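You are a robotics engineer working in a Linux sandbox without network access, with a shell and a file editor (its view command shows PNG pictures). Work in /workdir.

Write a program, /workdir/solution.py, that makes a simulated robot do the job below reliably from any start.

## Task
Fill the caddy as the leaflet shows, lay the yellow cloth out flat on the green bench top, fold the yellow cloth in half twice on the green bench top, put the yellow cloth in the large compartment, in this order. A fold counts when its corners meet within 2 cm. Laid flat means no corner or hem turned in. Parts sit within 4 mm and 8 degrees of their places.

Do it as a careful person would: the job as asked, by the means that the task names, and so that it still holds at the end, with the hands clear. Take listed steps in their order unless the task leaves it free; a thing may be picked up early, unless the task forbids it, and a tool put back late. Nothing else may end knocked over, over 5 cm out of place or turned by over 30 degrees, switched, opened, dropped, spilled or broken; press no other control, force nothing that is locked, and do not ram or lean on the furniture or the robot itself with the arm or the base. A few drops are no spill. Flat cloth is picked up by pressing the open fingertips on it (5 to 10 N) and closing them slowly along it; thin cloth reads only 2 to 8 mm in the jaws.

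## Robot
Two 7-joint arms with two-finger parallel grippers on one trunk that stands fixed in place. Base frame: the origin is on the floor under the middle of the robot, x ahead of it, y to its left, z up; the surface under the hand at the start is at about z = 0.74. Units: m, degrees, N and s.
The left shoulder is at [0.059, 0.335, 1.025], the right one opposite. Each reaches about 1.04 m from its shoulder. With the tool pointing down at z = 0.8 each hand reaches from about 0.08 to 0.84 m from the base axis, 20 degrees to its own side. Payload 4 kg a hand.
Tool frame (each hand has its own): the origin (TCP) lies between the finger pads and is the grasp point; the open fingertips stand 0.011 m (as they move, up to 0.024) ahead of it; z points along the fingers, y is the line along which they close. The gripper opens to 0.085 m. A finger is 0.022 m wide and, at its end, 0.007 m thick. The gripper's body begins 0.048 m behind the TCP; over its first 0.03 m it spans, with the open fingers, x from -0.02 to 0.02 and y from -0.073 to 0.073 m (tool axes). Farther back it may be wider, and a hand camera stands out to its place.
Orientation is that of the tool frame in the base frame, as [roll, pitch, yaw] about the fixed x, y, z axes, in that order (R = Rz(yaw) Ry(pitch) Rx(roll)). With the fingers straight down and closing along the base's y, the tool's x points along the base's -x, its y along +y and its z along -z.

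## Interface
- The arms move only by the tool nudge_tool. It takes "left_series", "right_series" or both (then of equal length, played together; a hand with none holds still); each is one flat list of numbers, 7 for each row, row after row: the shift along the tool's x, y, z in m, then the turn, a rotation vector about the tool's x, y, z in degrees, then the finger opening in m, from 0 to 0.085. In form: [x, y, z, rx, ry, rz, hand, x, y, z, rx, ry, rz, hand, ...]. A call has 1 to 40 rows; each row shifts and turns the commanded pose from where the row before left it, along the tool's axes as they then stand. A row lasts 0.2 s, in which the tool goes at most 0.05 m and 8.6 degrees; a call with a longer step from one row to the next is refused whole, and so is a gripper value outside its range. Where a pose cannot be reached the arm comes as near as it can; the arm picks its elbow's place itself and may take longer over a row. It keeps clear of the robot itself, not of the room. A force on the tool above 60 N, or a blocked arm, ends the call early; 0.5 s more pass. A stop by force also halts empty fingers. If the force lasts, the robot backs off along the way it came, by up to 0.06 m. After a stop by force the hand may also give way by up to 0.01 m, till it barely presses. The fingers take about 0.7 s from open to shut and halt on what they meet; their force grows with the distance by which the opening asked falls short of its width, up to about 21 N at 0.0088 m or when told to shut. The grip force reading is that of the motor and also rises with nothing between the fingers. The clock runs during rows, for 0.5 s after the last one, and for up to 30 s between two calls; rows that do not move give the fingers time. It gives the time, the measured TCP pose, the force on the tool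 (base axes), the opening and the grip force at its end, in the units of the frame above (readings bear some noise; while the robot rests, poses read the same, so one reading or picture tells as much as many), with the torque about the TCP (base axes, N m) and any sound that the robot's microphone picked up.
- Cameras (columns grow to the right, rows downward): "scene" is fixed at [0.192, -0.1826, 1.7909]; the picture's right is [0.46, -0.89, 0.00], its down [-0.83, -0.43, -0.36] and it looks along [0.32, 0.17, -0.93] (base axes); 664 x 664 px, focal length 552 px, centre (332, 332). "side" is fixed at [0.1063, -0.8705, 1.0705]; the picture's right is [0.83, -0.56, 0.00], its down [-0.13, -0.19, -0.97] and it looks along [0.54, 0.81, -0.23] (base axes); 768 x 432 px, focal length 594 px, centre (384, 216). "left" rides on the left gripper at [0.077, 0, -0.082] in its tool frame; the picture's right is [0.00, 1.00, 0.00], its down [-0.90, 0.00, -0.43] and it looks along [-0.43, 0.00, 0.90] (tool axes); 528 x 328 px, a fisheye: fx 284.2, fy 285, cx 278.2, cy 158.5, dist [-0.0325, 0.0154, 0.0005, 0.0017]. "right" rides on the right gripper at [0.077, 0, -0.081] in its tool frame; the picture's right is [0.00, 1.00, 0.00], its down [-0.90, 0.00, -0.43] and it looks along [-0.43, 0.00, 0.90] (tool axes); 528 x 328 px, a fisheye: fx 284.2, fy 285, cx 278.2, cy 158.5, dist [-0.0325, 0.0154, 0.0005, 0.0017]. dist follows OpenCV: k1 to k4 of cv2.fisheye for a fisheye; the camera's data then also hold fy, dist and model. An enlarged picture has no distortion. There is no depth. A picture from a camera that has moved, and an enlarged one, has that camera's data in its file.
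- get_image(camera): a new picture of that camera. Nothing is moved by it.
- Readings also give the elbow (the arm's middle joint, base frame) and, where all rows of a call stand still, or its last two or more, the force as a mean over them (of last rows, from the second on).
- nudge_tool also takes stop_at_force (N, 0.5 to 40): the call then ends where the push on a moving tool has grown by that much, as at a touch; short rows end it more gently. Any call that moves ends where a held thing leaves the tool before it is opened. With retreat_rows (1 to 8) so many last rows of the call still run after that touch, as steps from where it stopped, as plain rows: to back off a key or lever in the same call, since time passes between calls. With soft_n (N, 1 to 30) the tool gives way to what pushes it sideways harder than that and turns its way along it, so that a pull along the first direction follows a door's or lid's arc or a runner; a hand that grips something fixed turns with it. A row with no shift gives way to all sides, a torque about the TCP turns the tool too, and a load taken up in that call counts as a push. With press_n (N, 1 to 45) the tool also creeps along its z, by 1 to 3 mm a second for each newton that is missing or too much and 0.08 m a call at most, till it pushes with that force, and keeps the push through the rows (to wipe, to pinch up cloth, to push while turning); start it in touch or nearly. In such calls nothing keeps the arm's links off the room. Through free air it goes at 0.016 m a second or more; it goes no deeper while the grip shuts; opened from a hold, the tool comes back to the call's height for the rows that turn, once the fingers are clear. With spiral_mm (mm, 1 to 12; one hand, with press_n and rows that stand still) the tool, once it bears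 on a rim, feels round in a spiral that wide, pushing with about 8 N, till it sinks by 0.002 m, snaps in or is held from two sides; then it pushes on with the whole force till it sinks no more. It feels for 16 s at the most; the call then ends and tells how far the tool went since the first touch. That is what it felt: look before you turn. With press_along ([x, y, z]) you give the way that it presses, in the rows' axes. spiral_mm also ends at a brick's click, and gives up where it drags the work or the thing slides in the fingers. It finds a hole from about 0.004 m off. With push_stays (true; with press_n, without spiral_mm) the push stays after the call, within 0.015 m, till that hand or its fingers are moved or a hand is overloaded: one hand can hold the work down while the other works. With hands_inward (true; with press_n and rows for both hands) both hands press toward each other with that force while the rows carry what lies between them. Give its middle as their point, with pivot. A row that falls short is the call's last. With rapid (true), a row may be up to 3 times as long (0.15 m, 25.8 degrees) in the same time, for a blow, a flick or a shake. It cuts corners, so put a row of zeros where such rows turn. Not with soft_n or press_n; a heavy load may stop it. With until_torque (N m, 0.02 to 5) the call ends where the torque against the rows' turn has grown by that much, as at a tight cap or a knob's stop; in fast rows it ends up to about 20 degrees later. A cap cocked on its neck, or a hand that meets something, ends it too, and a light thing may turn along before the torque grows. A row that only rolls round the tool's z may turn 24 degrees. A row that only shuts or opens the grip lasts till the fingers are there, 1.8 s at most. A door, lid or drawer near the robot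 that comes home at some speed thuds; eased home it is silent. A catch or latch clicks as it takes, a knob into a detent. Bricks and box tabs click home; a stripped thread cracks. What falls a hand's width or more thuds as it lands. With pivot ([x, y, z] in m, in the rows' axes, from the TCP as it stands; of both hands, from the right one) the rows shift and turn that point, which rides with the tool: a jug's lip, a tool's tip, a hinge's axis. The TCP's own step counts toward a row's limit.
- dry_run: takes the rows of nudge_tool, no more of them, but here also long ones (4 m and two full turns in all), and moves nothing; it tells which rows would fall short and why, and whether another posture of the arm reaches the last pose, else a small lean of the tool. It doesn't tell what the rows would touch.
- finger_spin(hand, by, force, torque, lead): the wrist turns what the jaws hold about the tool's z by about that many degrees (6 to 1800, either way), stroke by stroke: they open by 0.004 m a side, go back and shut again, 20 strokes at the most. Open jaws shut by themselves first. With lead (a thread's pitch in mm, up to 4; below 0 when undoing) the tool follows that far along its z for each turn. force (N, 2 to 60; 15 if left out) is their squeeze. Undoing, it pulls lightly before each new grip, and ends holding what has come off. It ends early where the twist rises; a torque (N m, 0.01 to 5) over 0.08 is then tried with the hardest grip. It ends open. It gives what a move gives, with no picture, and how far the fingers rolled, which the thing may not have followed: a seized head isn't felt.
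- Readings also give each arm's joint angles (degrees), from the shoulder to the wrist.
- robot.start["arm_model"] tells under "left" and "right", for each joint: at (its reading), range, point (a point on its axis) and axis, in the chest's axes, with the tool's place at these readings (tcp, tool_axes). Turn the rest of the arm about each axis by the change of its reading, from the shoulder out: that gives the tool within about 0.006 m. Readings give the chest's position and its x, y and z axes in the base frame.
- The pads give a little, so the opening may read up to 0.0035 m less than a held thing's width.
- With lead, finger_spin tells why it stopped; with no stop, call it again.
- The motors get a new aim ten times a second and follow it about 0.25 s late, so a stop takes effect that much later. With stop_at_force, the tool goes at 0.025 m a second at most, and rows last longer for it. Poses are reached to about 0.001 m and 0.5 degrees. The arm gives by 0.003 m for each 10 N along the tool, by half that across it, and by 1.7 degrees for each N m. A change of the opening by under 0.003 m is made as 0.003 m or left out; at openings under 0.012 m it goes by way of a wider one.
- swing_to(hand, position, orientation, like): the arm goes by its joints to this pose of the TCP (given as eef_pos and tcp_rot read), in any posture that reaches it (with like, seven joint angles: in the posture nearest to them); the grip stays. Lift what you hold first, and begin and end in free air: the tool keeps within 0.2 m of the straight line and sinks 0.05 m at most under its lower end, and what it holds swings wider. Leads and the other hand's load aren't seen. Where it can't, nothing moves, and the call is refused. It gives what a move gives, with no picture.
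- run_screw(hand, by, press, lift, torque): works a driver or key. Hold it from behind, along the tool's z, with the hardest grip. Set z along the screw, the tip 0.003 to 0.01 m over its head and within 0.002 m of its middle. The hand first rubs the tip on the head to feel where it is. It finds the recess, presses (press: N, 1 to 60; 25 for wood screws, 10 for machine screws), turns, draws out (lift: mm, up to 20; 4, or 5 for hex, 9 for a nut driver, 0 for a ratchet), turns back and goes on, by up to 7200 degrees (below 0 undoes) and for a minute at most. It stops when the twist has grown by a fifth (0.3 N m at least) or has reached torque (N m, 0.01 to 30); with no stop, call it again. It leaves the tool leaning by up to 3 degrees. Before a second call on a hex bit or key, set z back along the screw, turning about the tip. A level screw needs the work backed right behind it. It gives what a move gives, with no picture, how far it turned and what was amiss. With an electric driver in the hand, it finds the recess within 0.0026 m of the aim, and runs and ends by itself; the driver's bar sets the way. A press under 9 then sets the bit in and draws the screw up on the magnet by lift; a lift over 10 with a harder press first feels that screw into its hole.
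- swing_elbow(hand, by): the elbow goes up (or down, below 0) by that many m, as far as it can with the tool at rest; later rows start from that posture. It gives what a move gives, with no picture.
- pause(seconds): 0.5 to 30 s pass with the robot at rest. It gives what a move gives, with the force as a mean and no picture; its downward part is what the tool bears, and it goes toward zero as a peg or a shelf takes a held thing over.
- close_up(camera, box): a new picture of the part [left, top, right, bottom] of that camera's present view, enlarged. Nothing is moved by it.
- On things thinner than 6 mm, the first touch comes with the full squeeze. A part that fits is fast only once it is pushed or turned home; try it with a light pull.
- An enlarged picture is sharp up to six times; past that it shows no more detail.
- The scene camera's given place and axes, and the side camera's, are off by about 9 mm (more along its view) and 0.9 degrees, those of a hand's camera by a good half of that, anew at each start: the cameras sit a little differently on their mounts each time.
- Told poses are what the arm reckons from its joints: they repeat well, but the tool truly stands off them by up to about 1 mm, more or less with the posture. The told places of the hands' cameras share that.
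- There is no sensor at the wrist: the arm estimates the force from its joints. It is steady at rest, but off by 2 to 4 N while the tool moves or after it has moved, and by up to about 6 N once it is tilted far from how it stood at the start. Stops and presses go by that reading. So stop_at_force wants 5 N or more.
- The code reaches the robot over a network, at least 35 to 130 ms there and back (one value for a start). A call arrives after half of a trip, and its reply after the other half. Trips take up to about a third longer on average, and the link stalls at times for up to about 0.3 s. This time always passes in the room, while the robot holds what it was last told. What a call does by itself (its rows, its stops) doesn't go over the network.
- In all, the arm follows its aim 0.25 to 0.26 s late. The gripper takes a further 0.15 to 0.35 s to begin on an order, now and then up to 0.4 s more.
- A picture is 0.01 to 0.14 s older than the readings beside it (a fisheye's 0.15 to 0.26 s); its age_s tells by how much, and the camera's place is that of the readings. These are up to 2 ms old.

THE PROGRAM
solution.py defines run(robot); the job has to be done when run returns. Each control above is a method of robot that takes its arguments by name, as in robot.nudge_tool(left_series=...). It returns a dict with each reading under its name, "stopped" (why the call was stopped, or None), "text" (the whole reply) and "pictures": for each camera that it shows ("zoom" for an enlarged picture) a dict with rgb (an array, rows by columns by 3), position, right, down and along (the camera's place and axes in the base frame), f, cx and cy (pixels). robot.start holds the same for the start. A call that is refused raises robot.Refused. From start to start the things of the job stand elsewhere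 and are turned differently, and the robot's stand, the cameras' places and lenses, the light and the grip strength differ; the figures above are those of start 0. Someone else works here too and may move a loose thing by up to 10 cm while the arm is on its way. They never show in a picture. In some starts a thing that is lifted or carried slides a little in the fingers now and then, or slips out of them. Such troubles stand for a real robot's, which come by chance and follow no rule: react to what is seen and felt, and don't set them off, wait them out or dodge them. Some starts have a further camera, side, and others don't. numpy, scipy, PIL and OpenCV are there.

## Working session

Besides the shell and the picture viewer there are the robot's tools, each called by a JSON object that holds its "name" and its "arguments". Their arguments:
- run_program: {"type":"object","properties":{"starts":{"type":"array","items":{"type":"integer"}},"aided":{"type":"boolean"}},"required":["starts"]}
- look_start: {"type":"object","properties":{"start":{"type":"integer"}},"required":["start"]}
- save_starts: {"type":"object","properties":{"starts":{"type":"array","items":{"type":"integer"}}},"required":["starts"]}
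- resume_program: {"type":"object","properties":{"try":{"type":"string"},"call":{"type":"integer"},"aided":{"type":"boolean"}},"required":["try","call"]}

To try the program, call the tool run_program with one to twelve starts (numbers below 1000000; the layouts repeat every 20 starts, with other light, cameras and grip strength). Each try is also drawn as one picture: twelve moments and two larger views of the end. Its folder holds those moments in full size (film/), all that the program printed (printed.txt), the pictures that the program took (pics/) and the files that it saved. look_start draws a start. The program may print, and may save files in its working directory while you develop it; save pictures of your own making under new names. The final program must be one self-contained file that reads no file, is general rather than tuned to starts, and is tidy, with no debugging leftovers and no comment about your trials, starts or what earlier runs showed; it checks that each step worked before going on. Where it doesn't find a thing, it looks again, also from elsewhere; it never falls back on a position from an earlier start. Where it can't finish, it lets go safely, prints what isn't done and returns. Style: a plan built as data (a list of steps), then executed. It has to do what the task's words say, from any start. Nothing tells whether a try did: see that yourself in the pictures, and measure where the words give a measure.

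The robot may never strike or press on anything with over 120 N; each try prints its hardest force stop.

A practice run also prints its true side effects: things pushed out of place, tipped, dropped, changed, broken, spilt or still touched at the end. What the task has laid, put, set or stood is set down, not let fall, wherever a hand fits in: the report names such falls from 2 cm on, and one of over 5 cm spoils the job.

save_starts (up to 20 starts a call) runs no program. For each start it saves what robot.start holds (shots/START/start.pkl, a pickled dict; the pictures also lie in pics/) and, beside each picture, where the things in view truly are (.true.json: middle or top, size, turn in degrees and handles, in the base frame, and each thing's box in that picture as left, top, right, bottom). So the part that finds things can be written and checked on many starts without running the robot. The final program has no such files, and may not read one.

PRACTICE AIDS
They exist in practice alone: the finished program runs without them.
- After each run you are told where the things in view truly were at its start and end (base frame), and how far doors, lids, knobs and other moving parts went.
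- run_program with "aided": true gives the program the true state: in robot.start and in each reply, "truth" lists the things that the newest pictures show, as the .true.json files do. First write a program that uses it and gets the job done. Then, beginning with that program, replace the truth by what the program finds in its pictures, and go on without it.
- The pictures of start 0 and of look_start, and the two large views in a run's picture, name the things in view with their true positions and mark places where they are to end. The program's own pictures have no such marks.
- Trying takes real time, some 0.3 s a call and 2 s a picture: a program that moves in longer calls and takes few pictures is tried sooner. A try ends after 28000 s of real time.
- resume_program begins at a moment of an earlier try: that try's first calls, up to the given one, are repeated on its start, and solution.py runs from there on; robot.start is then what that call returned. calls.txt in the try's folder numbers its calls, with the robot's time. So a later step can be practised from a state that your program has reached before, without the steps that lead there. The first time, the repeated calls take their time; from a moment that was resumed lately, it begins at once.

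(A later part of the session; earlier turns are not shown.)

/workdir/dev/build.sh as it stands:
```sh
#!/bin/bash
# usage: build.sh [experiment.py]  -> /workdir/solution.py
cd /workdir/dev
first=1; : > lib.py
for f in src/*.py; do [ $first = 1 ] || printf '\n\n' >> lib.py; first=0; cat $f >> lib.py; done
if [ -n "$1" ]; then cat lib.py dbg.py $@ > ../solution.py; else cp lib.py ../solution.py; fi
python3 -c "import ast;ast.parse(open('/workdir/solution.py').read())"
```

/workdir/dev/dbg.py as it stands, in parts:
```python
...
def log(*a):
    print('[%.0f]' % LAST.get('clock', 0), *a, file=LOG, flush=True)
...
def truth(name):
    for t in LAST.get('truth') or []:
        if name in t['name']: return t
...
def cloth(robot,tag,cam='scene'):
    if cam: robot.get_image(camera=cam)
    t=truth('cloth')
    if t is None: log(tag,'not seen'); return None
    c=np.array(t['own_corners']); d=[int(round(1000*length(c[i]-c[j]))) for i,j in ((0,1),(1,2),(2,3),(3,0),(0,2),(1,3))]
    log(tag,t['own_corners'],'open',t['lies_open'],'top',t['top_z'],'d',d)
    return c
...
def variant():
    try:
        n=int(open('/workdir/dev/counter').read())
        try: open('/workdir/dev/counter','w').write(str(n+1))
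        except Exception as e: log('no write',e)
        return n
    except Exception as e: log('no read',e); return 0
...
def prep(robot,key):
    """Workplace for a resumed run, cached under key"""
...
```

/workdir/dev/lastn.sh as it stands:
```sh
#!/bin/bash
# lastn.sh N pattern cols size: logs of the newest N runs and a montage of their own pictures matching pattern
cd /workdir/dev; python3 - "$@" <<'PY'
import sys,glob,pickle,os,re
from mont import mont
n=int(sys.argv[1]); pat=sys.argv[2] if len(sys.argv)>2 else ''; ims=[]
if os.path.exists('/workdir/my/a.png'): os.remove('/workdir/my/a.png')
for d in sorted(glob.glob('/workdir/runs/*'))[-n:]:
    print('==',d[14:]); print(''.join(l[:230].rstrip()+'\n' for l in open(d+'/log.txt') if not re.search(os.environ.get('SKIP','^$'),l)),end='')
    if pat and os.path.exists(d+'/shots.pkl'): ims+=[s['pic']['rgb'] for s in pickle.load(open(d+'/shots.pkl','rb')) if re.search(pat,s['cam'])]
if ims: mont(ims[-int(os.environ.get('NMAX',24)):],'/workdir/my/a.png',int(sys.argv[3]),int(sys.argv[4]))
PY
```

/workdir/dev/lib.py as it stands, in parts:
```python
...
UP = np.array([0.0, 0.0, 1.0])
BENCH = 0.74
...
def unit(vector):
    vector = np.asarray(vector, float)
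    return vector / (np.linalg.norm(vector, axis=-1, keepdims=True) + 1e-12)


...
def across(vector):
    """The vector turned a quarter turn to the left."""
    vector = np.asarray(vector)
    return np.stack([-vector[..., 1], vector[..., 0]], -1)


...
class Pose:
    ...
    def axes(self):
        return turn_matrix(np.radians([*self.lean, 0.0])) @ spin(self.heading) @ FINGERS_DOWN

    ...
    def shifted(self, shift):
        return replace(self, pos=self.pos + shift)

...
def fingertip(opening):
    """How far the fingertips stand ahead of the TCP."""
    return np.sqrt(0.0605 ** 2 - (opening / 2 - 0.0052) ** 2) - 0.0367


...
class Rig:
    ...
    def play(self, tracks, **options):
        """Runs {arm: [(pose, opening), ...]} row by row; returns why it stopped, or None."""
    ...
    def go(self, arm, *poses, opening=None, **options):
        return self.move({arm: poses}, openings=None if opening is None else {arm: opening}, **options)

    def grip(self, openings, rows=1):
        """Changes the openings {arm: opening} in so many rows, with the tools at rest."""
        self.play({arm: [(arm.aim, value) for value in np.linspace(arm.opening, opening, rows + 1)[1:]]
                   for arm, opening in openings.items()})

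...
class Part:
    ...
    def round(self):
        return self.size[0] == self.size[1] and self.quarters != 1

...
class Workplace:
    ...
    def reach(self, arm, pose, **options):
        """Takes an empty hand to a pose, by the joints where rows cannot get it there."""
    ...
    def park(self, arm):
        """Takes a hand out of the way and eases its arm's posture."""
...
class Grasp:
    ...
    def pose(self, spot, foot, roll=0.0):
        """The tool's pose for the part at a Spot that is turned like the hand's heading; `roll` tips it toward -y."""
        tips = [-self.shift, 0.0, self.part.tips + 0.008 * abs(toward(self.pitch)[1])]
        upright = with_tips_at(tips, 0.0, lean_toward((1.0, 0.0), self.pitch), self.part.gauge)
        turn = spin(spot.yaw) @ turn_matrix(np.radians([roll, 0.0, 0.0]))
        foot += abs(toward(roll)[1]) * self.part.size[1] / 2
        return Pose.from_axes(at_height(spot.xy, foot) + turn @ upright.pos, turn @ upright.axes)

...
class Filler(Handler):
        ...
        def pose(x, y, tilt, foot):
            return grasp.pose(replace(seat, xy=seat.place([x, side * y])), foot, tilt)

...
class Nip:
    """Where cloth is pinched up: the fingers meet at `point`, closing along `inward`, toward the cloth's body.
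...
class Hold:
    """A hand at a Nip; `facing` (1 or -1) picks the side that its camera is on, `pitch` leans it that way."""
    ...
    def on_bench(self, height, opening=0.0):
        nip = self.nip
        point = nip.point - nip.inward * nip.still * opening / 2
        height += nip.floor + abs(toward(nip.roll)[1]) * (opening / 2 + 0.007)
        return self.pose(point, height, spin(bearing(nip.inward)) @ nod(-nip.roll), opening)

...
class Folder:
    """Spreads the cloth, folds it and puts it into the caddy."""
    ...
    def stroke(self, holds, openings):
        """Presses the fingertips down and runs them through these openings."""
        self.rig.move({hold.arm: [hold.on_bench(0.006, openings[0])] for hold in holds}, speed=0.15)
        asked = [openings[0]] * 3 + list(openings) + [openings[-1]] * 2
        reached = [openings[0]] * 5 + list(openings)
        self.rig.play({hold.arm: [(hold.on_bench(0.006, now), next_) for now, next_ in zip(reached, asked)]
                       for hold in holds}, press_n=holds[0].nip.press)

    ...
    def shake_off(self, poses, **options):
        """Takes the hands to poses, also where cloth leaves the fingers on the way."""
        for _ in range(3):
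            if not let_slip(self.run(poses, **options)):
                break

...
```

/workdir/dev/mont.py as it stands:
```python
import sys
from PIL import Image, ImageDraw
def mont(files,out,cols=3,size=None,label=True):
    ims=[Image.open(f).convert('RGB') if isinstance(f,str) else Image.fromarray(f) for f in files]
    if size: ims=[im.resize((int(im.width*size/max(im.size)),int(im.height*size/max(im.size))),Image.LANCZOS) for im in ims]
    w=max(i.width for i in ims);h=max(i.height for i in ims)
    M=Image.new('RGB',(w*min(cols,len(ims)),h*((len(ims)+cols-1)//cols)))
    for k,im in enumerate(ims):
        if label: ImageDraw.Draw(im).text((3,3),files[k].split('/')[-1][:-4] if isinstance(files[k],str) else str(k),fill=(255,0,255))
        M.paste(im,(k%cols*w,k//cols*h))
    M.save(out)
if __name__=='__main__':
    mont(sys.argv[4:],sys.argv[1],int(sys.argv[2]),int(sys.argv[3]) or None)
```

View /workdir/my/a.png

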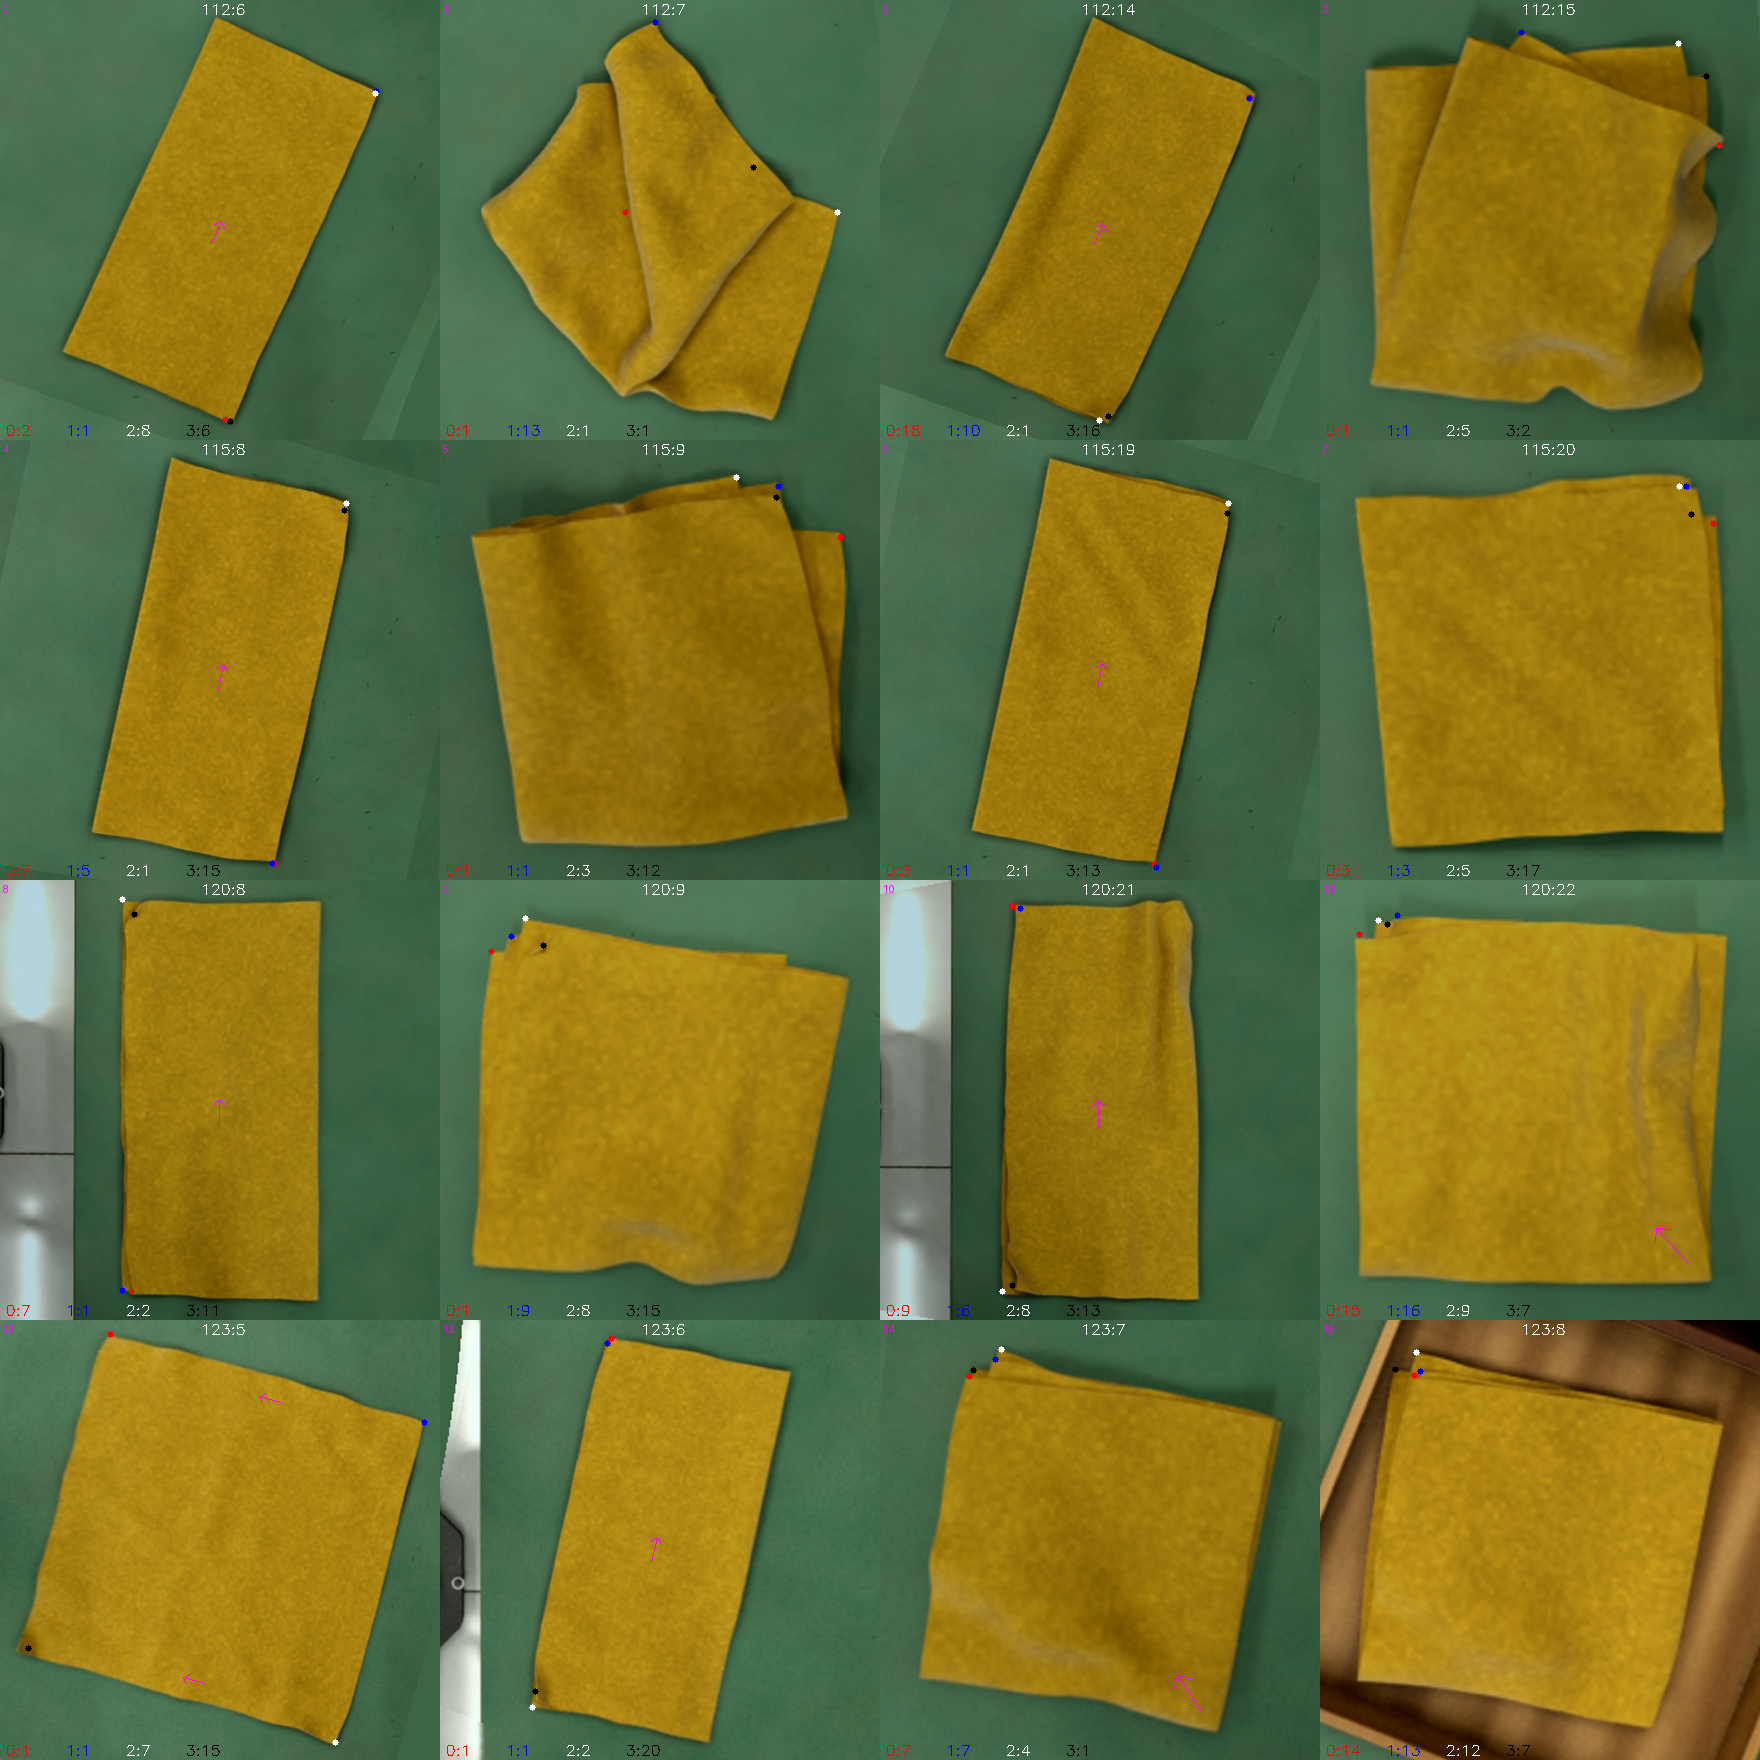

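```bash
cd /workdir/dev
cat > e33.py <<'E'
def pinch(F,hold,script):
    """script: (from,to,rows,press or None,height)"""
    rig,arm=F.rig,hold.arm; out=[]
    rig.go(arm,hold.on_bench(0.006,script[0][0]),speed=0.15)
    for k,(a,b,rows,press,h) in enumerate(script):
        ops=list(np.linspace(a,b,rows+1)) if a!=b else [a]
        lead=3 if k==0 else 2
        asked=[a]*(lead-1)+ops+[b]*2; reached=[a]*(lead+1)+ops
        if press:
            z=arm.aim.pos[2]+fingertip(a)*arm.aim.axes[2,2]-BENCH
            rig.play({arm:[(hold.on_bench(z,now),nx) for now,nx in zip(reached,asked)]},press_n=press)
        else:
            rig.play({arm:[(hold.on_bench(h,now),nx) for now,nx in zip(reached,asked)]})
        out.append((round(arm.width*1000,1),round((arm.pose.pos[2]+fingertip(arm.width)*arm.pose.axes[2,2]-BENCH)*1000,1),round(arm.force[2])))
    return out
def strip(robot):
    """true frame of the doubled strip: ends' open corners"""
    robot.get_image(camera='scene'); c=np.array(truth('cloth')['own_corners'])[:,:2]
    order=np.argsort(c[:,1]); return c[order[:2]].mean(0),c[order[2:]].mean(0)
SCRIPTS={'base':[(0.042,0,7,11,0)],
 'relax':[(0.042,0.02,4,11,0),(0.02,0.0,4,None,0.005)],
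 'wide':[(0.084,0.05,5,10,0),(0.05,0.0,8,None,0.006)],
 'double':[(0.042,0,7,11,0),(0,0.04,3,None,0.008),(0.04,0,7,6,0)],
 'inch':[(0.042,0.034,2,11,0),(0.034,0.034,1,None,0.005),(0.034,0.024,2,7,0),(0.024,0.024,1,None,0.005),(0.024,0,4,5,0)],
 }
def trial(robot,F,name,point,inward,lift=0.03):
    rig=F.rig; arm=rig.left; script=SCRIPTS[name]
    hold=Hold(arm,Nip(point,inward,span=script[0][0],still=0.0),1,0)
    F.place.reach(arm,hold.on_bench(0.05,script[0][0]),opening=script[0][0],speed=0.24)
    out=pinch(F,hold,script); robot.get_image(camera='left')
    rig.play({arm:[(arm.aim.shifted(0.001*min(r,6)*UP),0.0) for r in range(1,9)]}); w=arm.width
    rig.go(arm,hold.on_bench(lift),speed=0.1,still=2); robot.get_image(camera='left')
    log('TRIAL',name,out,'->',round(w*1000,1),round(arm.width*1000,1))
    return hold
@exp
def run(robot):
    place=prep(robot,'46'); rig=place.rig; F=Folder(place); k=variant(); arm=rig.left
    place.park(rig.right)
    name=PLANS[k]
    for end,d in ((1,0.0733),(0,0.0733),(None,0)):
        a,b=strip(robot); u=unit(b-a) if end!=0 else u; sp=-across(u)
        p=(b-d*u if end==1 else a+d*u if end==0 else (a+b)/2)+0.073*sp
        hold=trial(robot,F,name,p,u)
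        F.shake_off({arm:hold.on_bench(0.006)},speed=0.1); rig.grip({arm:0.03},3)
        F.stroke([hold],np.linspace(0.03,0.084,6)); F.shake_off({arm:hold.on_bench(0.06,0.084)})
PLANS=['base','relax','wide','double','inch']
E
echo 0 > counter; ./build.sh e33.py
```

```text
(no output)
```

{"name": "resume_program", "arguments": {"try": "117_start46", "call": 231, "aided": true}}

```text
start 46: the program ran to its end; ended at 566 s after 40 calls; force stops 0; side effects: none; picture: runs/121_start46/film.png
truly, at the start (base frame, m): wooden caddy middle [0.641, -0.393, 0.755], turned -4.0 degrees; divider middle [0.452, 0.17, 0.758], turned -109.0 degrees; cream shoe brush middle [0.583, 0.347, 0.759], turned -99.0 degrees; black shoe brush middle [0.701, -0.064, 0.759], turned -90.0 degrees; round dauber middle [0.623, 0.014, 0.758], turned 81.0 degrees; red wax tin middle [0.419, 0.379, 0.752], turned 139.0 degrees; yellow cloth middle [0.674, 0.166, 0.763], its own corners [[0.662, 0.178, 0.741], [0.679, 0.072, 0.742], [0.612, 0.201, 0.741], [0.651, 0.269, 0.742]], 19% lying open; green bench top top [0.68, -0.1, 0.74], turned -90.0 degrees; large compartment top [0.646, -0.334, 0.746], turned -4.0 degrees
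truly, at the end (base frame, m): wooden caddy middle [0.642, -0.396, 0.755], turned -4.0 degrees; divider middle [0.639, -0.448, 0.764], turned 176.0 degrees; cream shoe brush middle [0.607, -0.482, 0.765], turned 176.0 degrees; black shoe brush middle [0.603, -0.535, 0.765], turned 176.0 degrees; round dauber middle [0.703, -0.489, 0.764], turned 50.0 degrees; red wax tin middle [0.7, -0.542, 0.758], turned 33.0 degrees; yellow cloth middle [0.436, 0.005, 0.744], its own corners [[0.356, 0.142, 0.745], [0.359, 0.144, 0.745], [0.385, -0.146, 0.741], [0.39, -0.145, 0.75]], 48% lying open; green bench top top [0.68, -0.1, 0.74], turned -90.0 degrees; large compartment top [0.646, -0.337, 0.746], turned -4.0 degrees
```

```bash
cd /workdir/dev; ./lastn.sh 1 left 3 528
```

```text
== 121_start46
[509] TRIAL base [(4.7, np.float64(2.4), 12)] -> 4.7 4.7
[530] TRIAL base [(2.3, np.float64(2.3), 12)] -> 2.3 2.3
[539]   ! 26 nudge_tool stopped in row 2 (left hand): the held thing left the tool; the commanded pose is now the measured one {}
[556] TRIAL base [(4.3, np.float64(2.2), 12)] -> 2.3 2.3
```

View /workdir/my/a.png

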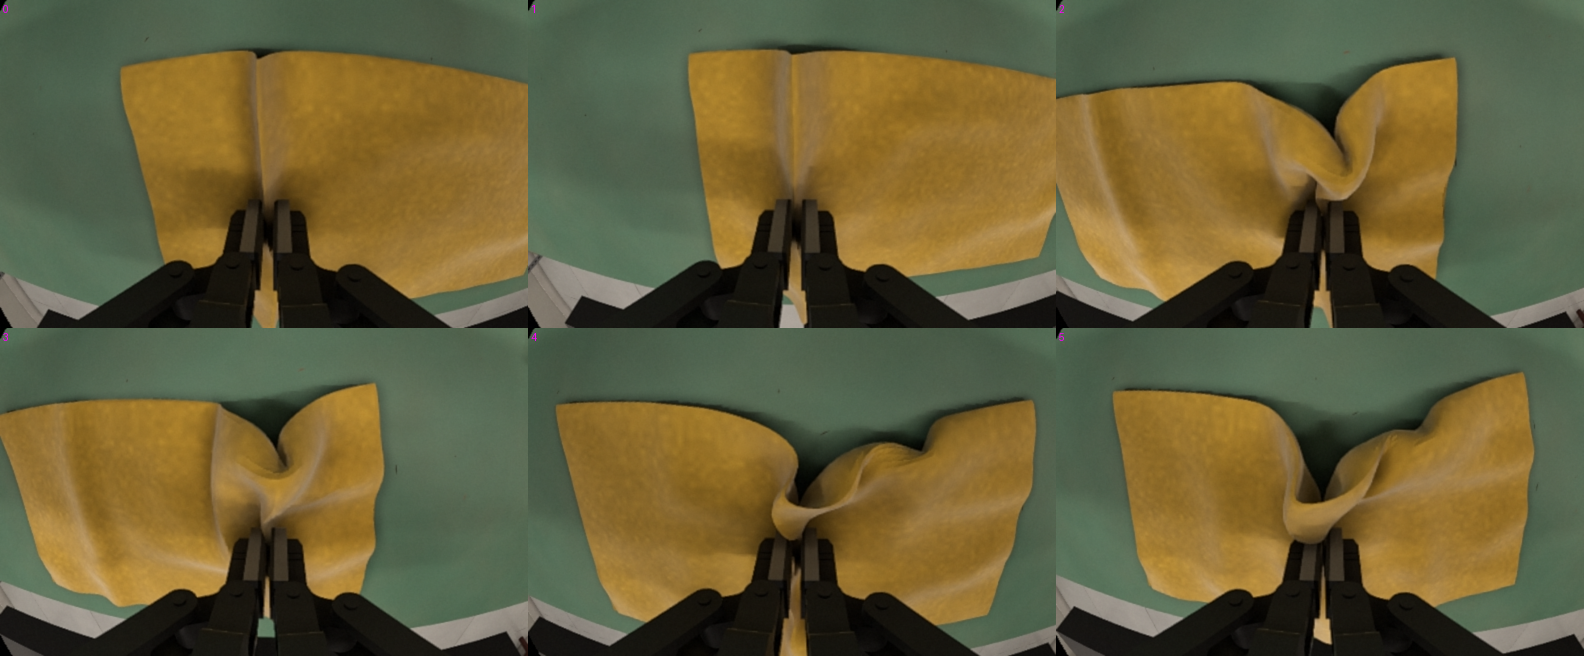

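```bash
cd /workdir; wc -l dev/src/*.py; cat dev/build.sh
```

```text
   452 dev/src/10_motion.py
    81 dev/src/20_camera.py
   210 dev/src/30_sight.py
   305 dev/src/40_things.py
   131 dev/src/50_workplace.py
   108 dev/src/55_handling.py
   163 dev/src/58_retrieving.py
   219 dev/src/60_filling.py
   119 dev/src/70_sheet.py
   221 dev/src/75_holds.py
   386 dev/src/80_cloth.py
    72 dev/src/90_plan.py
  2467 total
#!/bin/bash
# usage: build.sh [experiment.py]  -> /workdir/solution.py
cd /workdir/dev
first=1; : > lib.py
for f in src/*.py; do [ $first = 1 ] || printf '\n\n' >> lib.py; first=0; cat $f >> lib.py; done
if [ -n "$1" ]; then cat lib.py dbg.py $@ > ../solution.py; else cp lib.py ../solution.py; fi
python3 -c "import ast;ast.parse(open('/workdir/solution.py').read())"
```

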